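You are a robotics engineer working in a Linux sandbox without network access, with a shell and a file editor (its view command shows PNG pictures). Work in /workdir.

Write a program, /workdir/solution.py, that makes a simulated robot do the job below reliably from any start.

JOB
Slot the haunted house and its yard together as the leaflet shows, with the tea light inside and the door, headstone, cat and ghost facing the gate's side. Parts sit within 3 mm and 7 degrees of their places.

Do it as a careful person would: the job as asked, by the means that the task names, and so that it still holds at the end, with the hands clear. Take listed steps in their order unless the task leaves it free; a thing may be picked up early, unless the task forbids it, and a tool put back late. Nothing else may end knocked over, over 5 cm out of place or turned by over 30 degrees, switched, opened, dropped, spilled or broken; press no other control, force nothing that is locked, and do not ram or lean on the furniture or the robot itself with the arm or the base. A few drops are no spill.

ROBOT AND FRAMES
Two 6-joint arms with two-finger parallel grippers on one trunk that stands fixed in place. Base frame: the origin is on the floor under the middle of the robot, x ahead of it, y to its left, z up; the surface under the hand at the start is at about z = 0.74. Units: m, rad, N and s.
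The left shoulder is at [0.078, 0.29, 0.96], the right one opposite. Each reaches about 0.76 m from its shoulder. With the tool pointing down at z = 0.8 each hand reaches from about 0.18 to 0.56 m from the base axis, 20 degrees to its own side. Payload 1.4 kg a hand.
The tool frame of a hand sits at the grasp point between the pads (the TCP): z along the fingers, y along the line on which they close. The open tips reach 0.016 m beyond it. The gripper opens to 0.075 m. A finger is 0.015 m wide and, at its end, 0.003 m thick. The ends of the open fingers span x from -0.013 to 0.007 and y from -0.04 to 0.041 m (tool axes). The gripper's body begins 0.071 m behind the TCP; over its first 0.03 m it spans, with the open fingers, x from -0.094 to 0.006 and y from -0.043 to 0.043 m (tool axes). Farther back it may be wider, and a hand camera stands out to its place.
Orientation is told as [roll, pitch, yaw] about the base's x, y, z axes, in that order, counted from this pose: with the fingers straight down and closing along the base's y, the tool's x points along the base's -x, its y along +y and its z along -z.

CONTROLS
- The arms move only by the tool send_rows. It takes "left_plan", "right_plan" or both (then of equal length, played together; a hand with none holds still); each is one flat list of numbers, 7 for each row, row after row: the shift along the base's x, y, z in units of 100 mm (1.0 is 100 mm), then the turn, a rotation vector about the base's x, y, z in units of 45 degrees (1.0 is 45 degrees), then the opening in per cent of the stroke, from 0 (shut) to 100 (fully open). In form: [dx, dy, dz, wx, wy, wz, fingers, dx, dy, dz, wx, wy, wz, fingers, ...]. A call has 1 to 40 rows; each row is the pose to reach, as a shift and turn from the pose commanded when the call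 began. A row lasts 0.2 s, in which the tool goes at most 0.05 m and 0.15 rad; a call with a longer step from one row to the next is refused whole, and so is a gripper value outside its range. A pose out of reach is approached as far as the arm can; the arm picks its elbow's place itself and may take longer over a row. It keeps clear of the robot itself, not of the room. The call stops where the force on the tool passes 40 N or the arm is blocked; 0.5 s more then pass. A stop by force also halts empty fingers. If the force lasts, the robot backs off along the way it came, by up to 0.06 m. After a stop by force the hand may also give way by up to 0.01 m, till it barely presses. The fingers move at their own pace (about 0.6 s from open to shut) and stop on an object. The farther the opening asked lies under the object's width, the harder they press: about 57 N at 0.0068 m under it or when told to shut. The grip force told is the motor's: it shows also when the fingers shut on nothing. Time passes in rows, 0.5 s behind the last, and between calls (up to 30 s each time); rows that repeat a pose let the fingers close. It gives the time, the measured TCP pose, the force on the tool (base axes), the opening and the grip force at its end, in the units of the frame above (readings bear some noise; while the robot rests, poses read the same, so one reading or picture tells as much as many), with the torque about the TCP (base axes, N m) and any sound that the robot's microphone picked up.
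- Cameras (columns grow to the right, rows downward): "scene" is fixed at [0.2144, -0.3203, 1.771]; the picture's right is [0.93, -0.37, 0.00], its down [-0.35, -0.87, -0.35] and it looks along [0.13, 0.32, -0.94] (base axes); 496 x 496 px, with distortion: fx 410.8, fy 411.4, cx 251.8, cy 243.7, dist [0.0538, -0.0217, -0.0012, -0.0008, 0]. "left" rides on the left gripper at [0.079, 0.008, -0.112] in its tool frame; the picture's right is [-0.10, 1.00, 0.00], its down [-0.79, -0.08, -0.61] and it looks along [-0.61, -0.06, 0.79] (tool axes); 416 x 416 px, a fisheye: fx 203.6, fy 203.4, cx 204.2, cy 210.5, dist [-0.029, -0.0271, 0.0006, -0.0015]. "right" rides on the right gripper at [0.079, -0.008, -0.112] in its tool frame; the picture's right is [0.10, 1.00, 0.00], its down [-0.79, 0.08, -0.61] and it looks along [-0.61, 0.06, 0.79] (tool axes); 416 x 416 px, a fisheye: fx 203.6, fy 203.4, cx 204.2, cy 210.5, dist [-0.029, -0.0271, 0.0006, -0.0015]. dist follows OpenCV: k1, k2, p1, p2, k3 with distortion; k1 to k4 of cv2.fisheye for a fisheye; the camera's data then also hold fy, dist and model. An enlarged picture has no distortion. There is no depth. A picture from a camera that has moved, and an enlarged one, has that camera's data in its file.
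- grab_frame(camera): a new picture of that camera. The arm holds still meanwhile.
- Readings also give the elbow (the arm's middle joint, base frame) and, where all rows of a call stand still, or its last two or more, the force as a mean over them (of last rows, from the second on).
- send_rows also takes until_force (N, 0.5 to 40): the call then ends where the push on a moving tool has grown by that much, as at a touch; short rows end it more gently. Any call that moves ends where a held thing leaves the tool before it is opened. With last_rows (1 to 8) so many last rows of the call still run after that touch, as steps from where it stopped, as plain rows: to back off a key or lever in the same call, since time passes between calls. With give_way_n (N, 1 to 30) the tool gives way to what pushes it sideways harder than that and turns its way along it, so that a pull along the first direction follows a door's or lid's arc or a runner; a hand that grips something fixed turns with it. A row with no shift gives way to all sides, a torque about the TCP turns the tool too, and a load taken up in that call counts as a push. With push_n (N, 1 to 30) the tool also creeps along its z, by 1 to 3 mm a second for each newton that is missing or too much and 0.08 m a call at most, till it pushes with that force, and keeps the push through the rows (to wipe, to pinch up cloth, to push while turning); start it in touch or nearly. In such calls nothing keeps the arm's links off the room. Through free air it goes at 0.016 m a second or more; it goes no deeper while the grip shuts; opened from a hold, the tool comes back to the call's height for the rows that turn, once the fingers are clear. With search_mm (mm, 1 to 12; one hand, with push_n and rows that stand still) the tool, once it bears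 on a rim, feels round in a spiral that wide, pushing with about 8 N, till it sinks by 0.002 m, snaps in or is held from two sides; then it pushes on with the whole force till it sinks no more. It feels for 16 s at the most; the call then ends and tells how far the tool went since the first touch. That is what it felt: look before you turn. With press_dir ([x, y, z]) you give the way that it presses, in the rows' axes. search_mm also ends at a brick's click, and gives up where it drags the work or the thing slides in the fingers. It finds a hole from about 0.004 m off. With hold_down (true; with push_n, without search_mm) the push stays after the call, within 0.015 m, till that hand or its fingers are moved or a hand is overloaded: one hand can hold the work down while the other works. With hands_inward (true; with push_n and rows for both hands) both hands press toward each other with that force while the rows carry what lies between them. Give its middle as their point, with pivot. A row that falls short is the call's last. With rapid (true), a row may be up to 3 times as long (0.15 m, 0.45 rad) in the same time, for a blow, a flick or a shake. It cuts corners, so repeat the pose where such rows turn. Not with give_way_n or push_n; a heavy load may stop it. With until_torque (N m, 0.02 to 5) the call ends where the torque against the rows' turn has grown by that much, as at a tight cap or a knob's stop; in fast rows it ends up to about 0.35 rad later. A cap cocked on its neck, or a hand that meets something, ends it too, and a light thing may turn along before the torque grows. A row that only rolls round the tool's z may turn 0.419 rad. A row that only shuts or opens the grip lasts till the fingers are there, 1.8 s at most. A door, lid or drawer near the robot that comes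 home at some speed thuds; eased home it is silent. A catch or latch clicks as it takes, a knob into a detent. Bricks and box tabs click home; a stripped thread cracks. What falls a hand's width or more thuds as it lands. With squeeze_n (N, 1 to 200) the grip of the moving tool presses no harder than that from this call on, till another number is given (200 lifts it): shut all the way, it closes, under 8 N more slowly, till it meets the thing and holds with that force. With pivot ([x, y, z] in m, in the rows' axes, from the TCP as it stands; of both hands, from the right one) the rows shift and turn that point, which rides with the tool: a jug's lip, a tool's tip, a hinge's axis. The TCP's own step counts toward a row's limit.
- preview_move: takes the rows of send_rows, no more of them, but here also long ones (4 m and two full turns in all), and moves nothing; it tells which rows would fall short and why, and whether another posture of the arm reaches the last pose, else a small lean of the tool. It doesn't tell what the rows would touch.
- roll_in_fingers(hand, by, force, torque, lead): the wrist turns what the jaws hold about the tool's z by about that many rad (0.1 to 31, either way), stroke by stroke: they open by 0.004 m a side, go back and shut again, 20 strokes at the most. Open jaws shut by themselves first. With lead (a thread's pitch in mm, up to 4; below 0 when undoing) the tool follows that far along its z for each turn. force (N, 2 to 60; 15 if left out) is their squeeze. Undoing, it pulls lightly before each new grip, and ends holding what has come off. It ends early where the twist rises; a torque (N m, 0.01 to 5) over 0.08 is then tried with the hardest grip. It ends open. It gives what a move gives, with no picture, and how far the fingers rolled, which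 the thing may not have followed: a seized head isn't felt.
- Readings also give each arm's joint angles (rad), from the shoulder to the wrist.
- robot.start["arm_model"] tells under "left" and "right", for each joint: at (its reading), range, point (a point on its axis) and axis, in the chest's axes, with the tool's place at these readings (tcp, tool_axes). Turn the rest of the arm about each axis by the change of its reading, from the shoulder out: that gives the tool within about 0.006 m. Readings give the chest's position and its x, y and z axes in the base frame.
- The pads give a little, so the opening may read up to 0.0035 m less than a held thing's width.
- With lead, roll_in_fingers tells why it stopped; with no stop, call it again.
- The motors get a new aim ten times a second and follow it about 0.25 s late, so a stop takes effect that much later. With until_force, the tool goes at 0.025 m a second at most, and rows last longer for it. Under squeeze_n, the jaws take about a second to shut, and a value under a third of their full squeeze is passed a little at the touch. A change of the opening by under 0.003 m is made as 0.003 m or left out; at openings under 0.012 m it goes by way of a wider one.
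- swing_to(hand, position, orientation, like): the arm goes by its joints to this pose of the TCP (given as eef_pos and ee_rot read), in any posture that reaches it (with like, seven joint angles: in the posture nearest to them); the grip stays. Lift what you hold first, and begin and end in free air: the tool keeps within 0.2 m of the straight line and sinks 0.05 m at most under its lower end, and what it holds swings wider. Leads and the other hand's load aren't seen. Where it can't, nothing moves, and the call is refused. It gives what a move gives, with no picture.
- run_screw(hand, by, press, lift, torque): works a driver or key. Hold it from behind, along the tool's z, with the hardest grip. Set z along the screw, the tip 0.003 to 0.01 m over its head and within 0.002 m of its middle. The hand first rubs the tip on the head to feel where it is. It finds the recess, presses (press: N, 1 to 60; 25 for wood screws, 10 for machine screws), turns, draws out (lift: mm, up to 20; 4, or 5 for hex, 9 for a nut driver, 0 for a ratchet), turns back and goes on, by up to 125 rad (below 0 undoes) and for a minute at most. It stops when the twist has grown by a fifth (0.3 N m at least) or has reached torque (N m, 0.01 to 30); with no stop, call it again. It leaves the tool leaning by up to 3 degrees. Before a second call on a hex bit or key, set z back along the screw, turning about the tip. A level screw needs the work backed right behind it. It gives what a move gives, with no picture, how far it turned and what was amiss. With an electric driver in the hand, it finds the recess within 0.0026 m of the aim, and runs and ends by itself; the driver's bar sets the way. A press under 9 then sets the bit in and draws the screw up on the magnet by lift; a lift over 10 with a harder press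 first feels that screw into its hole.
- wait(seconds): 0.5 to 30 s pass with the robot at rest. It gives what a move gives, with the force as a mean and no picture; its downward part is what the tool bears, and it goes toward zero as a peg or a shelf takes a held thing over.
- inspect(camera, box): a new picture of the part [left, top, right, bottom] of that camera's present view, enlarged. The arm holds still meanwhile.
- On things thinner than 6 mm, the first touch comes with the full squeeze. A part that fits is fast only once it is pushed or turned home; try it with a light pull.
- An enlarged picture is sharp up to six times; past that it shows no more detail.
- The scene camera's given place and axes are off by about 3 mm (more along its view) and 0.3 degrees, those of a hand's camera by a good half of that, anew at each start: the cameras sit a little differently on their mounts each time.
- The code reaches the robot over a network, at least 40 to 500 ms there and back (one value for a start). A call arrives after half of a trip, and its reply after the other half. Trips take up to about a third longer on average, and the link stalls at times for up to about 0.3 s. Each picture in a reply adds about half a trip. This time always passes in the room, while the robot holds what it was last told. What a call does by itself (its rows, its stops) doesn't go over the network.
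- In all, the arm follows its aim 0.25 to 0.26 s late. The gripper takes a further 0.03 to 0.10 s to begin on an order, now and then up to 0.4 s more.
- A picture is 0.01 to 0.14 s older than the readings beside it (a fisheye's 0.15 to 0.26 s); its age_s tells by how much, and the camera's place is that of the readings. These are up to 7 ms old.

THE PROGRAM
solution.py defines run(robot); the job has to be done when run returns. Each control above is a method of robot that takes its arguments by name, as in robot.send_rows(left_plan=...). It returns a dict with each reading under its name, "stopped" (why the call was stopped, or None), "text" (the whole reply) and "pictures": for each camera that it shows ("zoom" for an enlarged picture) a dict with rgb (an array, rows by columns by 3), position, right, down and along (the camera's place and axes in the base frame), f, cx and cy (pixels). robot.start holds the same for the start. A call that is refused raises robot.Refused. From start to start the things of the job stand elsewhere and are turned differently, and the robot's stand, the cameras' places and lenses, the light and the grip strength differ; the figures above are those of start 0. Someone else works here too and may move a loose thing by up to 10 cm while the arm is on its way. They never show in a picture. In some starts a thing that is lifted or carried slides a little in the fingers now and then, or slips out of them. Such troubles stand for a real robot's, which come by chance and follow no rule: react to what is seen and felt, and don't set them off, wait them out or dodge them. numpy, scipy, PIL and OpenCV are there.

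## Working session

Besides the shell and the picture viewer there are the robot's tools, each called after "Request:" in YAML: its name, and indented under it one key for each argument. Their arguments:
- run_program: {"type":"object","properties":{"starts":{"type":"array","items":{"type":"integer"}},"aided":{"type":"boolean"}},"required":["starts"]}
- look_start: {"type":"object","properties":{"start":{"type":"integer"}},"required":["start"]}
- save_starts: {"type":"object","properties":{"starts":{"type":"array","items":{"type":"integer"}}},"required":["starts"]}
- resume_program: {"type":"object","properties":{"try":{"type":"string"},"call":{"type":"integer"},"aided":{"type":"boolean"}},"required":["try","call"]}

Start 0 reads:
clock: 0.0
left_eef_pos: [0.3019, 0.1432, 1.016]
left_ee_rot: [-0.007, 0.0, -0.002]
left_force: [-0.2, -0.2, 0.3]
left_moment: [0.01, -0.01, 0.01]
left_grip_width: 0.075
left_grasp_force: 0.1
left_joint angles: [0.499, 0.213, 0.0, 1.445, 1.48, 1.566, 0.497]
left_elbow: [0.127, 0.2641, 1.218]
right_eef_pos: [0.3028, -0.1401, 0.9654]
right_ee_rot: [0.01, -0.004, 0.004]
right_force: [0.2, -0.5, 0.4]
right_moment: [-0.01, 0.02, 0.0]
right_grip_width: 0.075
right_grasp_force: 0.0
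right_joint angles: [0.504, 0.208, 0.0, 1.653, 1.274, 1.562, 0.503]
right_elbow: [0.1248, -0.2637, 1.218]
chest position: [-0.0, 0.0002, 0.9599]
chest axes: [[1.0, 0.0004, 0.0], [-0.0004, 1.0, 0.0], [0.0, 0.0, 1.0]]
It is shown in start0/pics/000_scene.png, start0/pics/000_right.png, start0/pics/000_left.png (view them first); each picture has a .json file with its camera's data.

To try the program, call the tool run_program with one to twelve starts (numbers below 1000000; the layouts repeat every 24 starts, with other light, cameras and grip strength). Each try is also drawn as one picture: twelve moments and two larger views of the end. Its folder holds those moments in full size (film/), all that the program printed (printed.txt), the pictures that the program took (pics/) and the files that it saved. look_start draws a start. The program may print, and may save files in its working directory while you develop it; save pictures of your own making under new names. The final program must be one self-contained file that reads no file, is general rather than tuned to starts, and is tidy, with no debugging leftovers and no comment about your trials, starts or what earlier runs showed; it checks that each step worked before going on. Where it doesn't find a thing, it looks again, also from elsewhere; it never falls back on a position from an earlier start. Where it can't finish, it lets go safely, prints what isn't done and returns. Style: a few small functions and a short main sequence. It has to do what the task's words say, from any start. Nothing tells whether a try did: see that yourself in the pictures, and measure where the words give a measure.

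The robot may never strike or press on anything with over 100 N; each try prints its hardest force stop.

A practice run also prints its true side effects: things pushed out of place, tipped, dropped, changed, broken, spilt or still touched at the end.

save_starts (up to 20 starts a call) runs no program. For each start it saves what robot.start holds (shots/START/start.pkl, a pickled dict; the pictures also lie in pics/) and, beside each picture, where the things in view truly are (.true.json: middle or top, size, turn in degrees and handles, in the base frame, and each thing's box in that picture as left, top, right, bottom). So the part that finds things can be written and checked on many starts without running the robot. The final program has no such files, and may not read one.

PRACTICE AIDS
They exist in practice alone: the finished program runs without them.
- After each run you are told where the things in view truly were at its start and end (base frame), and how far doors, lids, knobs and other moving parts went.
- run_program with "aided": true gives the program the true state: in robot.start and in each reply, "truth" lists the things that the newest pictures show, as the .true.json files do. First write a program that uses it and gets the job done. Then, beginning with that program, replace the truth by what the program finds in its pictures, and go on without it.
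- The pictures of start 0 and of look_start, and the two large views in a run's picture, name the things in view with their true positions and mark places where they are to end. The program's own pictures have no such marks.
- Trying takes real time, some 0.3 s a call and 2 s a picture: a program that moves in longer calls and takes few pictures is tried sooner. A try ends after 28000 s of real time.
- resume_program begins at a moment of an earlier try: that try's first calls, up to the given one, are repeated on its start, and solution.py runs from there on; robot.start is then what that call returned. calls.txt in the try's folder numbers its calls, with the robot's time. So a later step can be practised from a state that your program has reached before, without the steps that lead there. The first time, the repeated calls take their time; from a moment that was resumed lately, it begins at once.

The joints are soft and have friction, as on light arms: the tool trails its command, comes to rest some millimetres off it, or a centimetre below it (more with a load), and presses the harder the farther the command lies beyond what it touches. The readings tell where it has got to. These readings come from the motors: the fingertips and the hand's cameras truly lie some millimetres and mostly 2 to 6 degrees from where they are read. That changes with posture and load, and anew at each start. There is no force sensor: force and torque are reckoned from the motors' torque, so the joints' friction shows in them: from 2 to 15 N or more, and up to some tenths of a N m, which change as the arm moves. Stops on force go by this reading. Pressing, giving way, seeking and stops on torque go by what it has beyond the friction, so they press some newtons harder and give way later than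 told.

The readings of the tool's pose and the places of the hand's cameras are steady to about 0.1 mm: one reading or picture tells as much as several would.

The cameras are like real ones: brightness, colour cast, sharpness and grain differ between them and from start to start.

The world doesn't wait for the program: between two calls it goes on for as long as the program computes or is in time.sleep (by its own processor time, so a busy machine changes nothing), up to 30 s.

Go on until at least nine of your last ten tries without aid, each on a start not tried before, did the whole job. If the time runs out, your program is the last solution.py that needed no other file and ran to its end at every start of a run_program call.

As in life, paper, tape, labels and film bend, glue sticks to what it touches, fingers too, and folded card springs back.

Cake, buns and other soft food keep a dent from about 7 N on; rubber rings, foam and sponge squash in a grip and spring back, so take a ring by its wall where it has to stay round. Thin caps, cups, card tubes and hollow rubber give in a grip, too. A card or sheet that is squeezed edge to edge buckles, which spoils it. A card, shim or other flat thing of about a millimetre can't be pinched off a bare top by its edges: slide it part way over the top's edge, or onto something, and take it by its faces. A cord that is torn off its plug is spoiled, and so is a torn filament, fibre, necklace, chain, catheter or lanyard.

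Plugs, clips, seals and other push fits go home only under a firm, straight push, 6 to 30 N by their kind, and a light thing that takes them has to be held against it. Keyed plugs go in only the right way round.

```bash
cd /workdir; ls -laR . | head -50; cat start0/pics/*.json
```

```text
.:
total 16
drwxr-xr-x  4 agent agent 4096 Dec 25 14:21 .
drwxr-xr-x 22 root  root  4096 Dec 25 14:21 ..
drwxr-xr-x  2 agent agent 4096 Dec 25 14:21 pics
drwxr-xr-x  3 agent agent 4096 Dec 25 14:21 start0

./pics:
total 8
drwxr-xr-x 2 agent agent 4096 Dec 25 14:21 .
drwxr-xr-x 4 agent agent 4096 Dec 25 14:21 ..

./start0:
total 12
drwxr-xr-x 3 agent agent 4096 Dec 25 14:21 .
drwxr-xr-x 4 agent agent 4096 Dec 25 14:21 ..
drwxr-xr-x 2 agent agent 4096 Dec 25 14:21 pics

./start0/pics:
total 908
drwxr-xr-x 2 agent agent   4096 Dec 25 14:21 .
drwxr-xr-x 3 agent agent   4096 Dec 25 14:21 ..
-rw-r--r-- 1 agent agent    276 Jan  1  1970 000_left.json
-rw-r--r-- 1 agent agent 264933 Jan  1  1970 000_left.png
-rw-r--r-- 1 agent agent    275 Jan  1  1970 000_right.json
-rw-r--r-- 1 agent agent 266819 Jan  1  1970 000_right.png
-rw-r--r-- 1 agent agent    277 Jan  1  1970 000_scene.json
-rw-r--r-- 1 agent agent 371094 Jan  1  1970 000_scene.png
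{"position": [0.2233, 0.1519, 1.1281], "right": [0.0977, 0.9952, -0.0065], "down": [0.7871, -0.0733, 0.6124], "along": [0.609, -0.0649, -0.7905], "f": 203.6, "cx": 204.2, "cy": 210.5, "fy": 203.4, "dist": [-0.029, -0.0271, 0.0006, -0.0015], "model": "fisheye", "age_s": 0.235}{"position": [0.2236, -0.1486, 1.077], "right": [-0.1011, 0.9948, 0.0112], "down": [0.7855, 0.0729, 0.6145], "along": [0.6105, 0.0709, -0.7888], "f": 203.6, "cx": 204.2, "cy": 210.5, "fy": 203.4, "dist": [-0.029, -0.0271, 0.0006, -0.0015], "model": "fisheye", "age_s": 0.184}{"position": [0.2144, -0.3203, 1.771], "right": [0.9295, -0.3688, 0.0], "down": [-0.3461, -0.8721, -0.346], "along": [0.1276, 0.3216, -0.9382], "f": 410.8, "cx": 251.8, "cy": 243.7, "fy": 411.4, "dist": [0.0538, -0.0217, -0.0012, -0.0008, 0], "model": "radial", "age_s": 0.103}
```

View /workdir/start0/pics/000_scene.png

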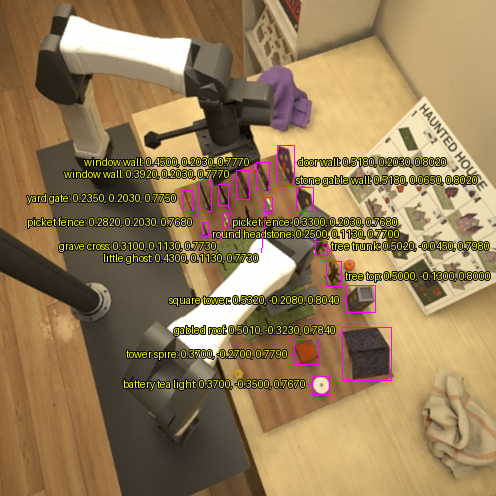

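View /workdir/start0/pics/000_right.png

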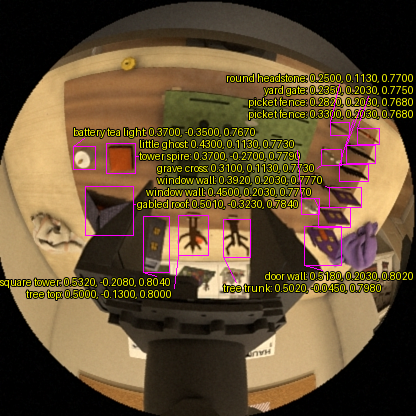

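View /workdir/start0/pics/000_left.png

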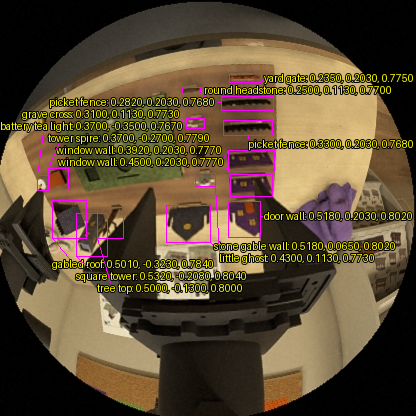

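Request:
save_starts:
  starts: [0,1,2,3,4,5,6,7,8,9,10,11,12,13,14,15,16,17,18,19]

```text
shots/0: start.pkl, pics/000_scene.true.json, pics/000_right.true.json, pics/000_left.true.json
shots/1: start.pkl, pics/000_scene.true.json, pics/000_right.true.json, pics/000_left.true.json
shots/2: start.pkl, pics/000_scene.true.json, pics/000_right.true.json, pics/000_left.true.json
shots/3: start.pkl, pics/000_scene.true.json, pics/000_right.true.json, pics/000_left.true.json
shots/4: start.pkl, pics/000_scene.true.json, pics/000_right.true.json, pics/000_left.true.json
shots/5: start.pkl, pics/000_scene.true.json, pics/000_right.true.json, pics/000_left.true.json
shots/6: start.pkl, pics/000_scene.true.json, pics/000_right.true.json, pics/000_left.true.json
shots/7: start.pkl, pics/000_scene.true.json, pics/000_right.true.json, pics/000_left.true.json
shots/8: start.pkl, pics/000_scene.true.json, pics/000_right.true.json, pics/000_left.true.json
shots/9: start.pkl, pics/000_scene.true.json, pics/000_right.true.json, pics/000_left.true.json
shots/10: start.pkl, pics/000_scene.true.json, pics/000_right.true.json, pics/000_left.true.json
shots/11: start.pkl, pics/000_scene.true.json, pics/000_right.true.json, pics/000_left.true.json
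shots/12: start.pkl, pics/000_scene.true.json, pics/000_right.true.json, pics/000_left.true.json
shots/13: start.pkl, pics/000_scene.true.json, pics/000_right.true.json, pics/000_left.true.json
shots/14: start.pkl, pics/000_scene.true.json, pics/000_right.true.json, pics/000_left.true.json
shots/15: start.pkl, pics/000_scene.true.json, pics/000_right.true.json, pics/000_left.true.json
shots/16: start.pkl, pics/000_scene.true.json, pics/000_right.true.json, pics/000_left.true.json
shots/17: start.pkl, pics/000_scene.true.json, pics/000_right.true.json, pics/000_left.true.json
shots/18: start.pkl, pics/000_scene.true.json, pics/000_right.true.json, pics/000_left.true.json
shots/19: start.pkl, pics/000_scene.true.json, pics/000_right.true.json, pics/000_left.true.json
```

Request:
look_start:
  start: 1

```text
clock: 0.0
left_eef_pos: [0.2512, 0.1055, 1.0237]
left_ee_rot: [-0.018, -0.004, -0.004]
left_force: [0.5, 0.6, 0.2]
left_moment: [-0.03, 0.02, 0.0]
left_grip_width: 0.075
left_grasp_force: 0.0
left_joint angles: [0.684, 0.127, 0.0, 1.515, 1.485, 1.559, 0.681]
left_elbow: [0.101, 0.266, 1.2219]
right_eef_pos: [0.3031, -0.1387, 1.0023]
right_ee_rot: [0.009, -0.004, 0.005]
right_force: [0.0, -0.3, 1.1]
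right_moment: [0.02, 0.03, 0.01]
right_grip_width: 0.075
right_grasp_force: 0.1
right_joint angles: [0.51, 0.216, 0.0, 1.496, 1.422, 1.564, 0.504]
right_elbow: [0.1269, -0.263, 1.218]
chest position: [-0.0, 0.0, 0.96]
chest axes: [[1.0, 0.0004, 0.0], [-0.0004, 1.0, 0.0], [0.0, 0.0, 1.0]]
pictures: runs/002_start1/pics/000_scene.png, runs/002_start1/pics/000_right.png, runs/002_start1/pics/000_left.png
```

```bash
cd /workdir; cat shots/0/pics/000_scene.true.json; echo; ls shots/0/pics; python3 -c "
import pickle
s=pickle.load(open('shots/0/start.pkl','rb'))
for k,v in s.items():
    if k!='pictures': print(k,':',v)
for k,v in s['pictures'].items():
    print(k,{a:(b if a!='rgb' else b.shape) for a,b in v.items()})
"; nproc; free -g; python3 -V; pip list 2>/dev/null
```

```text
{"time_s": 0.0, "things": [{"name": "door wall", "centre": [0.518, 0.203, 0.802], "size": [0.096, 0.004, 0.109], "yaw": -90.0, "tilt": 3, "foot_top_z": [0.748, 0.857], "box": [277, 145, 294, 185]}, {"name": "stone gable wall", "centre": [0.518, 0.065, 0.802], "size": [0.096, 0.004, 0.109], "yaw": -90.0, "tilt": 3, "foot_top_z": [0.748, 0.857], "box": [296, 187, 313, 211]}, {"name": "window wall", "centre": [0.45, 0.203, 0.777], "size": [0.08, 0.004, 0.058], "yaw": -90.0, "tilt": 0, "foot_top_z": [0.748, 0.806], "box": [256, 162, 269, 191]}, {"name": "window wall", "centre": [0.392, 0.203, 0.777], "size": [0.08, 0.004, 0.058], "yaw": -90.0, "tilt": 0, "foot_top_z": [0.748, 0.806], "box": [236, 170, 249, 199]}, {"name": "gabled roof", "centre": [0.501, -0.323, 0.784], "size": [0.112, 0.086, 0.073], "yaw": 77.0, "tilt": 0, "foot_top_z": [0.748, 0.821], "box": [342, 327, 391, 380]}, {"name": "square tower", "centre": [0.532, -0.208, 0.804], "size": [0.036, 0.036, 0.112], "yaw": -108.0, "tilt": 0, "foot_top_z":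 [0.748, 0.86], "box": [346, 285, 375, 312]}, {"name": "tower spire", "centre": [0.37, -0.27, 0.779], "size": [0.044, 0.044, 0.062], "yaw": -90.0, "tilt": 0, "foot_top_z": [0.748, 0.81], "box": [294, 339, 319, 364]}, {"name": "battery tea light", "centre": [0.37, -0.35, 0.767], "size": [0.036, 0.036, 0.038], "yaw": -90.0, "tilt": 0, "foot_top_z": [0.748, 0.786], "box": [312, 376, 329, 394]}, {"name": "tree trunk", "centre": [0.502, -0.045, 0.798], "size": [0.05, 0.004, 0.101], "yaw": -90.0, "tilt": 3, "foot_top_z": [0.748, 0.849], "box": [315, 241, 327, 255]}, {"name": "tree top", "centre": [0.5, -0.13, 0.8], "size": [0.055, 0.004, 0.104], "yaw": -90.0, "tilt": 0, "foot_top_z": [0.748, 0.852], "box": [326, 261, 341, 286]}, {"name": "picket fence", "centre": [0.33, 0.203, 0.768], "size": [0.084, 0.004, 0.04], "yaw": -90.0, "tilt": 0, "foot_top_z": [0.748, 0.788], "box": [218, 184, 228, 205]}, {"name": "picket fence", "centre": [0.282, 0.203, 0.768], "size": [0.084, 0.004, 0.04], "yaw": -90.0, "tilt": 0, "foot_top_z": [0.748, 0.788], "box": [199, 181, 211, 211]}, {"name": "yard gate", "centre": [0.235, 0.203, 0.775], "size": [0.048, 0.004, 0.054], "yaw": -90.0, "tilt": 0, "foot_top_z": [0.748, 0.802], "box": [183, 190, 192, 211]}, {"name": "round headstone", "centre": [0.25, 0.113, 0.77], "size": [0.028, 0.004, 0.045], "yaw": -90.0, "tilt": 0, "foot_top_z": [0.748, 0.793], "box": [202, 222, 208, 236]}, {"name": "grave cross", "centre": [0.31, 0.113, 0.773], "size": [0.028, 0.004, 0.051], "yaw": -90.0, "tilt": 0, "foot_top_z": [0.748, 0.799], "box": [223, 213, 228, 227]}, {"name": "little ghost", "centre": [0.43, 0.113, 0.773], "size": [0.038, 0.004, 0.049], "yaw": -90.0, "tilt": 0, "foot_top_z": [0.748, 0.797], "box": [265, 197, 272, 212]}]}
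000_left.json
000_left.png
000_left.true.json
000_right.json
000_right.png
000_right.true.json
000_scene.json
000_scene.png
000_scene.true.json
stopped : None
text : clock: 0.0
left_eef_pos: [0.3019, 0.1432, 1.016]
left_ee_rot: [-0.007, 0.0, -0.002]
left_force: [-0.2, -0.2, 0.3]
left_moment: [0.01, -0.01, 0.01]
left_grip_width: 0.075
left_grasp_force: 0.1
left_joint angles: [0.499, 0.213, 0.0, 1.445, 1.48, 1.566, 0.497]
left_elbow: [0.127, 0.2641, 1.218]
right_eef_pos: [0.3028, -0.1401, 0.9654]
right_ee_rot: [0.01, -0.004, 0.004]
right_force: [0.2, -0.5, 0.4]
right_moment: [-0.01, 0.02, 0.0]
right_grip_width: 0.075
right_grasp_force: 0.0
right_joint angles: [0.504, 0.208, 0.0, 1.653, 1.274, 1.562, 0.503]
right_elbow: [0.1248, -0.2637, 1.218]
chest position: [-0.0, 0.0002, 0.9599]
chest axes: [[1.0, 0.0004, 0.0], [-0.0004, 1.0, 0.0], [0.0, 0.0, 1.0]]
clock : 0.0
left_eef_pos : [0.3019, 0.1432, 1.016]
left_ee_rot : [-0.007, 0.0, -0.002]
left_force : [-0.2, -0.2, 0.3]
left_moment : [0.01, -0.01, 0.01]
left_grip_width : 0.075
left_grasp_force : 0.1
left_joint angles : [0.499, 0.213, 0.0, 1.445, 1.48, 1.566, 0.497]
left_elbow : [0.127, 0.2641, 1.218]
right_eef_pos : [0.3028, -0.1401, 0.9654]
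right_ee_rot : [0.01, -0.004, 0.004]
right_force : [0.2, -0.5, 0.4]
right_moment : [-0.01, 0.02, 0.0]
right_grip_width : 0.075
right_grasp_force : 0.0
right_joint angles : [0.504, 0.208, 0.0, 1.653, 1.274, 1.562, 0.503]
right_elbow : [0.1248, -0.2637, 1.218]
chest position : [-0.0, 0.0002, 0.9599]
chest axes : [[1.0, 0.0004, 0.0], [-0.0004, 1.0, 0.0], [0.0, 0.0, 1.0]]
arm_model : {'left': {'at': [0.49864, 0.21345, 0.0, 1.44478, 1.47952, 1.56469, 0.49724], 'range': [[-2.58309, 3.01942], [-1.53589, 2.05949], [0.0, 0.0], [0.03491, 3.05433], [-1.53589, 1.53589], [0.03491, 3.10669], [-2.05949, 2.05949]], 'point': [[0.06, 0.3, -0.0409], [0.0776, 0.2904, 0.0], [0.0776, 0.2904, 0.0], [0.1267, 0.2637, 0.258], [0.3456, 0.1445, 0.2964], [0.3806, 0.1255, 0.2226], [0.3459, 0.1441, 0.1871]], 'axis': [[0.0, 0.0, -1.0], [0.4782, 0.8782, 0.0], [0.0, 0.0, 0.0], [0.4782, 0.8782, 0.0], [0.4782, 0.8782, 0.0], [0.8782, -0.4782, 0.0039], [-0.0005, 0.0072, 1.0]], 'slides': [False, False, False, False, False, False, False], 'tcp': [0.302, 0.1432, 0.0561], 'tool_axes': [[-1.0, 0.0013, -0.0006], [0.0013, 1.0, -0.0072], [0.0005, -0.0072, -1.0]]}, 'right': {'at': [0.50457, 0.20787, 0.0, 1.6523, 1.27357, 1.56259, 0.50213], 'range': [[-2.58309, 3.01942], [-1.53589, 2.05949], [0.0, 0.0], [0.03491, 3.05433], [-1.53589, 1.53589], [0.03491, 3.10669], [-2.05949, 2.05949]], 'point': [[0.06, -0.3, -0.0409], [0.0775, -0.2903, 0.0], [0.0775, -0.2903, 0.0], [0.1252, -0.264, 0.2583], [0.3457, -0.1421, 0.2459], [0.3808, -0.1228, 0.1722], [0.3463, -0.1415, 0.1366]], 'axis': [[0.0, 0.0, 1.0], [-0.4835, 0.8753, 0.0], [0.0, 0.0, 0.0], [-0.4835, 0.8753, 0.0], [-0.4835, 0.8753, 0.0], [-0.8753, -0.4835, -0.0077], [0.0028, 0.0108, -0.9999]], 'slides': [False, False, False, False, False, False, False], 'tcp': [0.3027, -0.1402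, 0.0055], 'tool_axes': [[-1.0, -0.0025, -0.0028], [-0.0026, 0.9999, 0.0108], [0.0028, 0.0108, -0.9999]]}}
scene {'position': array([ 0.2144, -0.3203,  1.771 ]), 'right': array([ 0.9295, -0.3688,  0.    ]), 'down': array([-0.3461, -0.8721, -0.346 ]), 'along': array([ 0.1276,  0.3216, -0.9382]), 'f': 410.8, 'cx': 251.8, 'cy': 243.7, 'fy': 411.4, 'dist': array([ 0.0538, -0.0217, -0.0012, -0.0008,  0.    ]), 'model': 'radial', 'age_s': 0.103, 'rgb': (496, 496, 3)}
right {'position': array([ 0.2236, -0.1486,  1.077 ]), 'right': array([-0.1011,  0.9948,  0.0112]), 'down': array([0.7855, 0.0729, 0.6145]), 'along': array([ 0.6105,  0.0709, -0.7888]), 'f': 203.6, 'cx': 204.2, 'cy': 210.5, 'fy': 203.4, 'dist': array([-0.029 , -0.0271,  0.0006, -0.0015]), 'model': 'fisheye', 'age_s': 0.184, 'rgb': (416, 416, 3)}
left {'position': array([0.2233, 0.1519, 1.1281]), 'right': array([ 0.0977,  0.9952, -0.0065]), 'down': array([ 0.7871, -0.0733,  0.6124]), 'along': array([ 0.609 , -0.0649, -0.7905]), 'f': 203.6, 'cx': 204.2, 'cy': 210.5, 'fy': 203.4, 'dist': array([-0.029 , -0.0271,  0.0006, -0.0015]), 'model': 'fisheye', 'age_s': 0.235, 'rgb': (416, 416, 3)}
2
               total        used        free      shared  buff/cache   available
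Mem:               3           0           3           0           0           3
Swap:              0           0           0
Python 3.13.15
```

View /workdir/runs/002_start1/pics/000_scene.png

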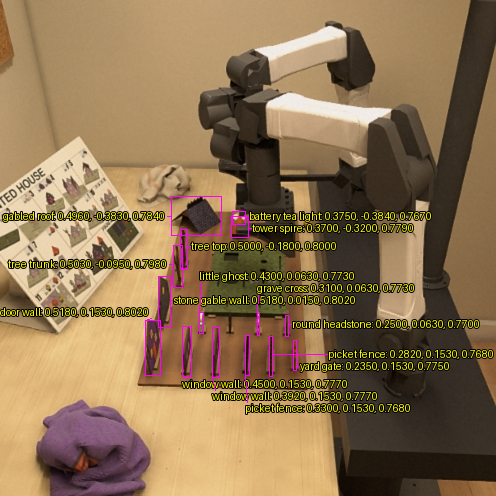

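```bash
cd /workdir; mkdir -p dev; cat > dev/m1.py <<'E'
import pickle, json, numpy as np, cv2
from PIL import Image
ims=[]
for i in range(20):
    s=pickle.load(open(f'shots/{i}/start.pkl','rb'))
    p=s['pictures']['scene']
    print(i,p['position'],p['along'],p['f'],p['rgb'].shape, s['pictures']['left']['rgb'].shape, s['pictures']['left']['f'],s['pictures']['left']['model'], s['chest position'])
    ims.append(cv2.resize(p['rgb'],(496,496)))
for k in range(0,20,12):
    b=ims[k:k+12]
    while len(b)<12: b.append(np.zeros_like(ims[0]))
    Image.fromarray(np.vstack([np.hstack(b[j:j+4]) for j in range(0,12,4)])).save(f'dev/sc{k}.png')
from collections import defaultdict
D=defaultdict(list)
for i in range(20):
    T={}
    for c in ['scene','left','right']:
        for t in json.load(open(f'shots/{i}/pics/000_{c}.true.json'))['things']:
            T[(t['name'],tuple(t['centre']))]=t
    for (n,c),t in T.items(): D[n].append((i,c,t['yaw'],t['tilt']))
for n,v in D.items():
    print(n); print('  ',' '.join(f"{i}:{c[0]:.3f},{c[1]:.3f},{c[2]:.3f},{y:.0f},{t}" for i,c,y,t in v))
E
python3 dev/m1.py
```

```text
0 [ 0.2144 -0.3203  1.771 ] [ 0.1276  0.3216 -0.9382] 410.8 (496, 496, 3) (416, 416, 3) 203.6 fisheye [-0.0, 0.0002, 0.9599]
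1 [0.2897 0.9893 1.595 ] [ 0.029  -0.835  -0.5495] 574.6 (496, 496, 3) (416, 416, 3) 203.6 fisheye [-0.0, 0.0, 0.96]
2 [0.2012 0.6205 1.6553] [ 0.3078 -0.5766 -0.7568] 566.5 (496, 496, 3) (416, 416, 3) 203.6 fisheye [0.0002, -0.0, 0.9601]
3 [ 0.2614 -0.3256  1.7546] [ 0.1807  0.3396 -0.923 ] 407.0 (496, 496, 3) (416, 416, 3) 203.6 fisheye [-0.0001, 0.0, 0.96]
4 [ 0.0803 -0.3977  2.1379] [ 0.202   0.3137 -0.9278] 594.8 (496, 496, 3) (416, 416, 3) 203.6 fisheye [-0.0, -0.0002, 0.9598]
5 [0.2371 0.6641 1.64  ] [ 0.2447 -0.6471 -0.722 ] 573.0 (496, 496, 3) (416, 416, 3) 203.6 fisheye [-0.0001, -0.0001, 0.9601]
6 [ 0.0278 -0.375   2.1557] [ 0.2272  0.2343 -0.9453] 629.6 (496, 496, 3) (416, 416, 3) 203.6 fisheye [0.0, 0.0001, 0.96]
7 [0.1076 0.6389 1.4487] [ 0.243  -0.6874 -0.6844] 431.0 (496, 496, 3) (416, 416, 3) 203.6 fisheye [0.0001, -0.0, 0.9602]
8 [0.141  1.0394 1.5854] [ 0.201  -0.7844 -0.5868] 613.4 (496, 496, 3) (416, 416, 3) 203.6 fisheye [-0.0001, 0.0, 0.9603]
9 [1.0000e-03 6.1730e-01 1.9084e+00] [ 0.3394 -0.4835 -0.8069] 662.7 (496, 496, 3) (416, 416, 3) 203.6 fisheye [0.0, -0.0001, 0.9601]
10 [0.2882 0.6932 1.4782] [ 0.0762 -0.7469 -0.6605] 402.8 (496, 496, 3) (416, 416, 3) 203.6 fisheye [-0.0, 0.0001, 0.9601]
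11 [-0.0527  0.2835  2.1841] [ 0.2956 -0.2308 -0.927 ] 647.7 (496, 496, 3) (416, 416, 3) 203.6 fisheye [-0.0001, 0.0001, 0.9599]
12 [0.4527 0.6073 1.6367] [ 0.1436 -0.6147 -0.7756] 517.8 (496, 496, 3) (416, 416, 3) 203.6 fisheye [-0.0002, 0.0001, 0.9599]
13 [0.165  0.7194 1.3945] [ 0.2367 -0.7441 -0.6248] 417.8 (496, 496, 3) (416, 416, 3) 203.6 fisheye [-0.0, -0.0001, 0.9601]
14 [0.3209 0.5126 1.6827] [ 0.1701 -0.4995 -0.8494] 511.4 (496, 496, 3) (416, 416, 3) 203.6 fisheye [-0.0001, 0.0, 0.9601]
15 [ 0.3372 -0.3565  1.797 ] [ 0.0545  0.315  -0.9475] 448.6 (496, 496, 3) (416, 416, 3) 203.6 fisheye [-0.0002, -0.0, 0.96]
16 [0.3589 0.7423 1.4381] [-0.0168 -0.7886 -0.6147] 385.3 (496, 496, 3) (416, 416, 3) 203.6 fisheye [-0.0, 0.0, 0.96]
17 [-0.0175  1.3405  1.8406] [ 0.2985 -0.7712 -0.5623] 662.7 (496, 496, 3) (416, 416, 3) 203.6 fisheye [-0.0001, -0.0001, 0.9599]
18 [-0.2141  1.3086  1.7796] [ 0.3551 -0.7447 -0.565 ] 662.7 (496, 496, 3) (416, 416, 3) 203.6 fisheye [-0.0001, -0.0, 0.9599]
19 [-0.0555  0.8982  2.2143] [ 0.2971 -0.5415 -0.7865] 662.7 (496, 496, 3) (416, 416, 3) 203.6 fisheye [-0.0001, -0.0001, 0.9601]
door wall
   0:0.518,0.203,0.802,-90,3 1:0.518,0.153,0.802,-90,3 2:0.668,0.303,0.802,-90,3 3:0.618,0.203,0.802,-90,3 4:0.568,0.303,0.802,-90,3 5:0.618,0.253,0.802,-90,3 6:0.518,0.253,0.802,-90,3 7:0.518,0.253,0.802,-90,3 8:0.568,0.253,0.802,-90,3 9:0.568,0.253,0.802,-90,3 10:0.568,0.253,0.802,-90,3 11:0.518,0.153,0.802,-90,3 12:0.618,0.253,0.802,-90,3 13:0.568,0.303,0.802,-90,3 14:0.618,0.303,0.802,-90,3 15:0.568,0.253,0.802,-90,3 16:0.568,0.253,0.802,-90,3 17:0.618,0.303,0.802,-90,3 18:0.518,0.303,0.802,-90,3 19:0.568,0.253,0.802,-90,3
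stone gable wall
   0:0.518,0.065,0.802,-90,3 1:0.518,0.015,0.802,-90,3 2:0.668,0.165,0.802,-90,3 3:0.618,0.065,0.802,-90,3 4:0.568,0.165,0.802,-90,3 5:0.618,0.115,0.802,-90,3 6:0.518,0.115,0.802,-90,3 7:0.518,0.115,0.802,-90,3 8:0.568,0.115,0.802,-90,3 9:0.568,0.115,0.802,-90,3 10:0.568,0.115,0.802,-90,3 11:0.518,0.015,0.802,-90,3 12:0.618,0.115,0.802,-90,3 13:0.568,0.165,0.802,-90,3 14:0.618,0.165,0.802,-90,3 15:0.568,0.115,0.802,-90,3 16:0.568,0.115,0.802,-90,3 17:0.618,0.165,0.802,-90,3 18:0.518,0.165,0.802,-90,3 19:0.568,0.115,0.802,-90,3
window wall
   0:0.450,0.203,0.777,-90,0 0:0.392,0.203,0.777,-90,0 1:0.450,0.153,0.777,-90,0 1:0.392,0.153,0.777,-90,0 2:0.600,0.303,0.777,-90,0 2:0.542,0.303,0.777,-90,0 3:0.550,0.203,0.777,-90,0 3:0.492,0.203,0.777,-90,0 4:0.500,0.303,0.777,-90,0 4:0.442,0.303,0.777,-90,0 5:0.550,0.253,0.777,-90,0 5:0.492,0.253,0.777,-90,0 6:0.450,0.253,0.777,-90,0 6:0.392,0.253,0.777,-90,0 7:0.450,0.253,0.777,-90,0 7:0.392,0.253,0.777,-90,0 8:0.500,0.253,0.777,-90,0 8:0.442,0.253,0.777,-90,0 9:0.500,0.253,0.777,-90,0 9:0.442,0.253,0.777,-90,0 10:0.500,0.253,0.777,-90,0 10:0.442,0.253,0.777,-90,0 11:0.450,0.153,0.777,-90,0 11:0.392,0.153,0.777,-90,0 12:0.550,0.253,0.777,-90,0 12:0.492,0.253,0.777,-90,0 13:0.500,0.303,0.777,-90,0 13:0.442,0.303,0.777,-90,0 14:0.550,0.303,0.777,-90,0 14:0.492,0.303,0.777,-90,0 15:0.500,0.253,0.777,-90,0 15:0.442,0.253,0.777,-90,0 16:0.500,0.253,0.777,-90,0 16:0.442,0.253,0.777,-90,0 17:0.550,0.303,0.777,-90,0 17:0.492,0.303,0.777,-90,0 18:0.450,0.303,0.777,-90,0 18:0.392,0.303,0.777,-90,0 19:0.500,0.253,0.777,-90,0 19:0.442,0.253,0.777,-90,0
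gabled roof
   0:0.501,-0.323,0.784,77,0 1:0.496,-0.383,0.784,-36,0 2:0.558,-0.339,0.780,-88,4 3:0.648,-0.309,0.784,81,9 4:0.530,-0.220,0.784,-90,0 5:0.646,-0.252,0.784,-101,9 6:0.230,-0.305,0.780,-178,4 7:0.480,-0.270,0.784,-90,0 8:0.530,-0.270,0.784,-90,0 9:0.629,-0.208,0.780,83,4 10:0.621,-0.271,0.780,121,4 11:0.564,-0.389,0.782,-101,6 12:0.469,-0.395,0.780,92,4 13:0.590,-0.209,0.780,-10,4 14:0.603,-0.251,0.780,89,4 15:0.526,-0.222,0.784,-13,0 16:0.581,-0.278,0.784,-66,0 17:0.549,-0.324,0.780,85,4 18:0.535,-0.161,0.780,-41,4 19:0.573,-0.309,0.780,179,4
square tower
   0:0.532,-0.208,0.804,-108,0 1:0.274,-0.290,0.804,-143,0 2:0.724,-0.062,0.796,117,0 3:0.697,0.027,0.796,50,0 4:0.365,-0.399,0.758,107,90 5:0.716,0.019,0.758,13,90 6:0.338,-0.393,0.796,-12,0 7:0.413,-0.431,0.758,101,90 8:0.611,-0.238,0.796,-89,0 9:0.521,-0.372,0.796,23,0 10:0.653,-0.098,0.796,-30,0 11:0.624,-0.099,0.758,118,90 12:0.357,-0.268,0.804,167,0 13:0.586,-0.111,0.804,-176,0 14:0.719,0.130,0.796,168,0 15:0.584,-0.043,0.804,-93,0 16:0.619,-0.174,0.796,-176,0 17:0.694,-0.085,0.770,-96,77 18:0.622,0.043,0.758,-73,90 19:0.638,0.135,0.796,156,0
tower spire
   0:0.370,-0.270,0.779,-90,0 1:0.370,-0.320,0.779,-90,0 2:0.543,-0.191,0.779,-95,0 3:0.470,-0.270,0.779,-90,0 4:0.433,-0.184,0.779,6,0 5:0.486,-0.226,0.779,-54,0 6:0.393,-0.227,0.779,178,0 7:0.388,-0.195,0.779,-19,0 8:0.451,-0.184,0.779,180,0 9:0.401,-0.193,0.779,104,0 10:0.408,-0.198,0.779,-166,0 11:0.370,-0.320,0.779,-90,0 12:0.470,-0.220,0.779,-90,0 13:0.420,-0.170,0.779,-90,0 14:0.462,-0.138,0.779,-67,0 15:0.422,-0.241,0.779,-90,0 16:0.420,-0.220,0.779,-90,0 17:0.522,-0.150,0.779,-172,0 18:0.365,-0.137,0.779,-150,0 19:0.472,-0.231,0.779,169,0
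battery tea light
   0:0.370,-0.350,0.767,-90,0 1:0.375,-0.384,0.767,-14,0 2:0.520,-0.250,0.767,-90,0 3:0.491,-0.330,0.767,136,0 4:0.420,-0.250,0.767,-90,0 5:0.470,-0.300,0.767,-90,0 6:0.370,-0.300,0.767,-90,0 7:0.370,-0.300,0.767,-90,0 8:0.420,-0.300,0.767,-90,0 9:0.420,-0.300,0.767,-90,0 10:0.459,-0.293,0.767,-18,0 11:0.370,-0.400,0.767,-90,0 12:0.460,-0.295,0.767,-59,0 13:0.439,-0.250,0.767,-94,0 14:0.501,-0.263,0.767,-3,0 15:0.420,-0.300,0.767,-90,0 16:0.480,-0.262,0.767,35,0 17:0.462,-0.248,0.767,-11,0 18:0.405,-0.256,0.767,5,0 19:0.420,-0.300,0.767,-90,0
tree trunk
   0:0.502,-0.045,0.798,-90,3 1:0.503,-0.095,0.798,-90,3 2:0.652,0.055,0.798,-90,3 3:0.603,-0.045,0.798,-90,3 4:0.552,0.055,0.798,-90,3 5:0.603,0.005,0.798,-90,3 6:0.503,0.005,0.798,-90,3 7:0.502,0.005,0.798,-90,3 8:0.552,0.005,0.798,-90,3 9:0.553,0.005,0.798,-90,3 10:0.552,0.005,0.798,-90,3 11:0.502,-0.095,0.798,-90,3 12:0.602,0.005,0.798,-90,3 13:0.552,0.055,0.798,-90,3 14:0.602,0.055,0.798,-90,3 15:0.553,0.005,0.798,-90,3 16:0.552,0.005,0.798,-90,3 17:0.602,0.055,0.798,-90,3 18:0.502,0.055,0.798,-90,3 19:0.553,0.005,0.798,-90,3
tree top
   0:0.500,-0.130,0.800,-90,0 1:0.500,-0.180,0.800,-90,0 2:0.650,-0.030,0.800,-90,0 3:0.600,-0.130,0.800,-90,0 4:0.550,-0.030,0.800,-90,0 5:0.600,-0.080,0.800,-90,0 6:0.500,-0.080,0.800,-90,0 7:0.500,-0.080,0.800,-90,0 8:0.550,-0.080,0.800,-90,0 9:0.550,-0.080,0.800,-90,0 10:0.550,-0.080,0.800,-90,0 11:0.500,-0.180,0.800,-90,0 12:0.600,-0.080,0.800,-90,0 13:0.550,-0.030,0.800,-90,0 14:0.600,-0.030,0.800,-90,0 15:0.550,-0.080,0.800,-90,0 16:0.550,-0.080,0.800,-90,0 17:0.600,-0.030,0.800,-90,0 18:0.500,-0.030,0.800,-90,0 19:0.550,-0.080,0.800,-90,0
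picket fence
   0:0.330,0.203,0.768,-90,0 0:0.282,0.203,0.768,-90,0 1:0.330,0.153,0.768,-90,0 1:0.282,0.153,0.768,-90,0 2:0.480,0.303,0.768,-90,0 2:0.432,0.303,0.768,-90,0 3:0.430,0.203,0.768,-90,0 3:0.382,0.203,0.768,-90,0 4:0.380,0.303,0.768,-90,0 4:0.332,0.303,0.768,-90,0 5:0.430,0.253,0.768,-90,0 5:0.382,0.253,0.768,-90,0 6:0.330,0.253,0.768,-90,0 6:0.282,0.253,0.768,-90,0 7:0.330,0.253,0.768,-90,0 7:0.282,0.253,0.768,-90,0 8:0.380,0.253,0.768,-90,0 8:0.332,0.253,0.768,-90,0 9:0.380,0.253,0.768,-90,0 9:0.332,0.253,0.768,-90,0 10:0.380,0.253,0.768,-90,0 10:0.332,0.253,0.768,-90,0 11:0.330,0.153,0.768,-90,0 11:0.282,0.153,0.768,-90,0 12:0.430,0.253,0.768,-90,0 12:0.382,0.253,0.768,-90,0 13:0.380,0.303,0.768,-90,0 13:0.332,0.303,0.768,-90,0 14:0.430,0.303,0.768,-90,0 14:0.382,0.303,0.768,-90,0 15:0.380,0.253,0.768,-90,0 15:0.332,0.253,0.768,-90,0 16:0.380,0.253,0.768,-90,0 16:0.332,0.253,0.768,-90,0 17:0.430,0.303,0.768,-90,0 17:0.382,0.303,0.768,-90,0 18:0.330,0.303,0.768,-90,0 18:0.282,0.303,0.768,-90,0 19:0.380,0.253,0.768,-90,0 19:0.332,0.253,0.768,-90,0
yard gate
   0:0.235,0.203,0.775,-90,0 1:0.235,0.153,0.775,-90,0 2:0.385,0.303,0.775,-90,0 3:0.335,0.203,0.775,-90,0 4:0.285,0.303,0.775,-90,0 5:0.335,0.253,0.775,-90,0 6:0.235,0.253,0.775,-90,0 7:0.235,0.253,0.775,-90,0 8:0.285,0.253,0.775,-90,0 9:0.285,0.253,0.775,-90,0 10:0.285,0.253,0.775,-90,0 11:0.235,0.153,0.775,-90,0 12:0.335,0.253,0.775,-90,0 13:0.285,0.303,0.775,-90,0 14:0.335,0.303,0.775,-90,0 15:0.285,0.253,0.775,-90,0 16:0.285,0.253,0.775,-90,0 17:0.335,0.303,0.775,-90,0 18:0.235,0.303,0.775,-90,0 19:0.285,0.253,0.775,-90,0
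round headstone
   0:0.250,0.113,0.770,-90,0 1:0.250,0.063,0.770,-90,0 2:0.400,0.213,0.770,-90,0 3:0.350,0.113,0.770,-90,0 4:0.300,0.213,0.770,-90,0 5:0.350,0.163,0.770,-90,0 6:0.250,0.163,0.770,-90,0 7:0.250,0.163,0.770,-90,0 8:0.300,0.163,0.770,-90,0 9:0.300,0.163,0.770,-90,0 10:0.300,0.163,0.770,-90,0 11:0.250,0.063,0.770,-90,0 12:0.350,0.163,0.770,-90,0 13:0.300,0.213,0.770,-90,0 14:0.350,0.213,0.770,-90,0 15:0.300,0.163,0.770,-90,0 16:0.300,0.163,0.770,-90,0 17:0.350,0.213,0.770,-90,0 18:0.250,0.213,0.770,-90,0 19:0.300,0.163,0.770,-90,0
grave cross
   0:0.310,0.113,0.773,-90,0 1:0.310,0.063,0.773,-90,0 2:0.460,0.213,0.773,-90,0 3:0.410,0.113,0.773,-90,0 4:0.360,0.213,0.773,-90,0 5:0.410,0.163,0.773,-90,0 6:0.310,0.163,0.773,-90,0 7:0.310,0.163,0.773,-90,0 8:0.360,0.163,0.773,-90,0 9:0.360,0.163,0.773,-90,0 10:0.360,0.163,0.773,-90,0 11:0.310,0.063,0.773,-90,0 12:0.410,0.163,0.773,-90,0 13:0.360,0.213,0.773,-90,0 14:0.410,0.213,0.773,-90,0 15:0.360,0.163,0.773,-90,0 16:0.360,0.163,0.773,-90,0 17:0.410,0.213,0.773,-90,0 18:0.310,0.213,0.773,-90,0 19:0.360,0.163,0.773,-90,0
little ghost
   0:0.430,0.113,0.773,-90,0 1:0.430,0.063,0.773,-90,0 2:0.580,0.213,0.773,-90,0 3:0.530,0.113,0.773,-90,0 4:0.480,0.213,0.773,-90,0 5:0.530,0.163,0.773,-90,0 6:0.430,0.163,0.773,-90,0 7:0.430,0.163,0.773,-90,0 8:0.480,0.163,0.773,-90,0 9:0.480,0.163,0.773,-90,0 10:0.480,0.163,0.773,-90,0 11:0.430,0.063,0.773,-90,0 12:0.530,0.163,0.773,-90,0 13:0.480,0.213,0.773,-90,0 14:0.530,0.213,0.773,-90,0 15:0.480,0.163,0.773,-90,0 16:0.480,0.163,0.773,-90,0 17:0.530,0.213,0.773,-90,0 18:0.430,0.213,0.773,-90,0 19:0.480,0.163,0.773,-90,0
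```

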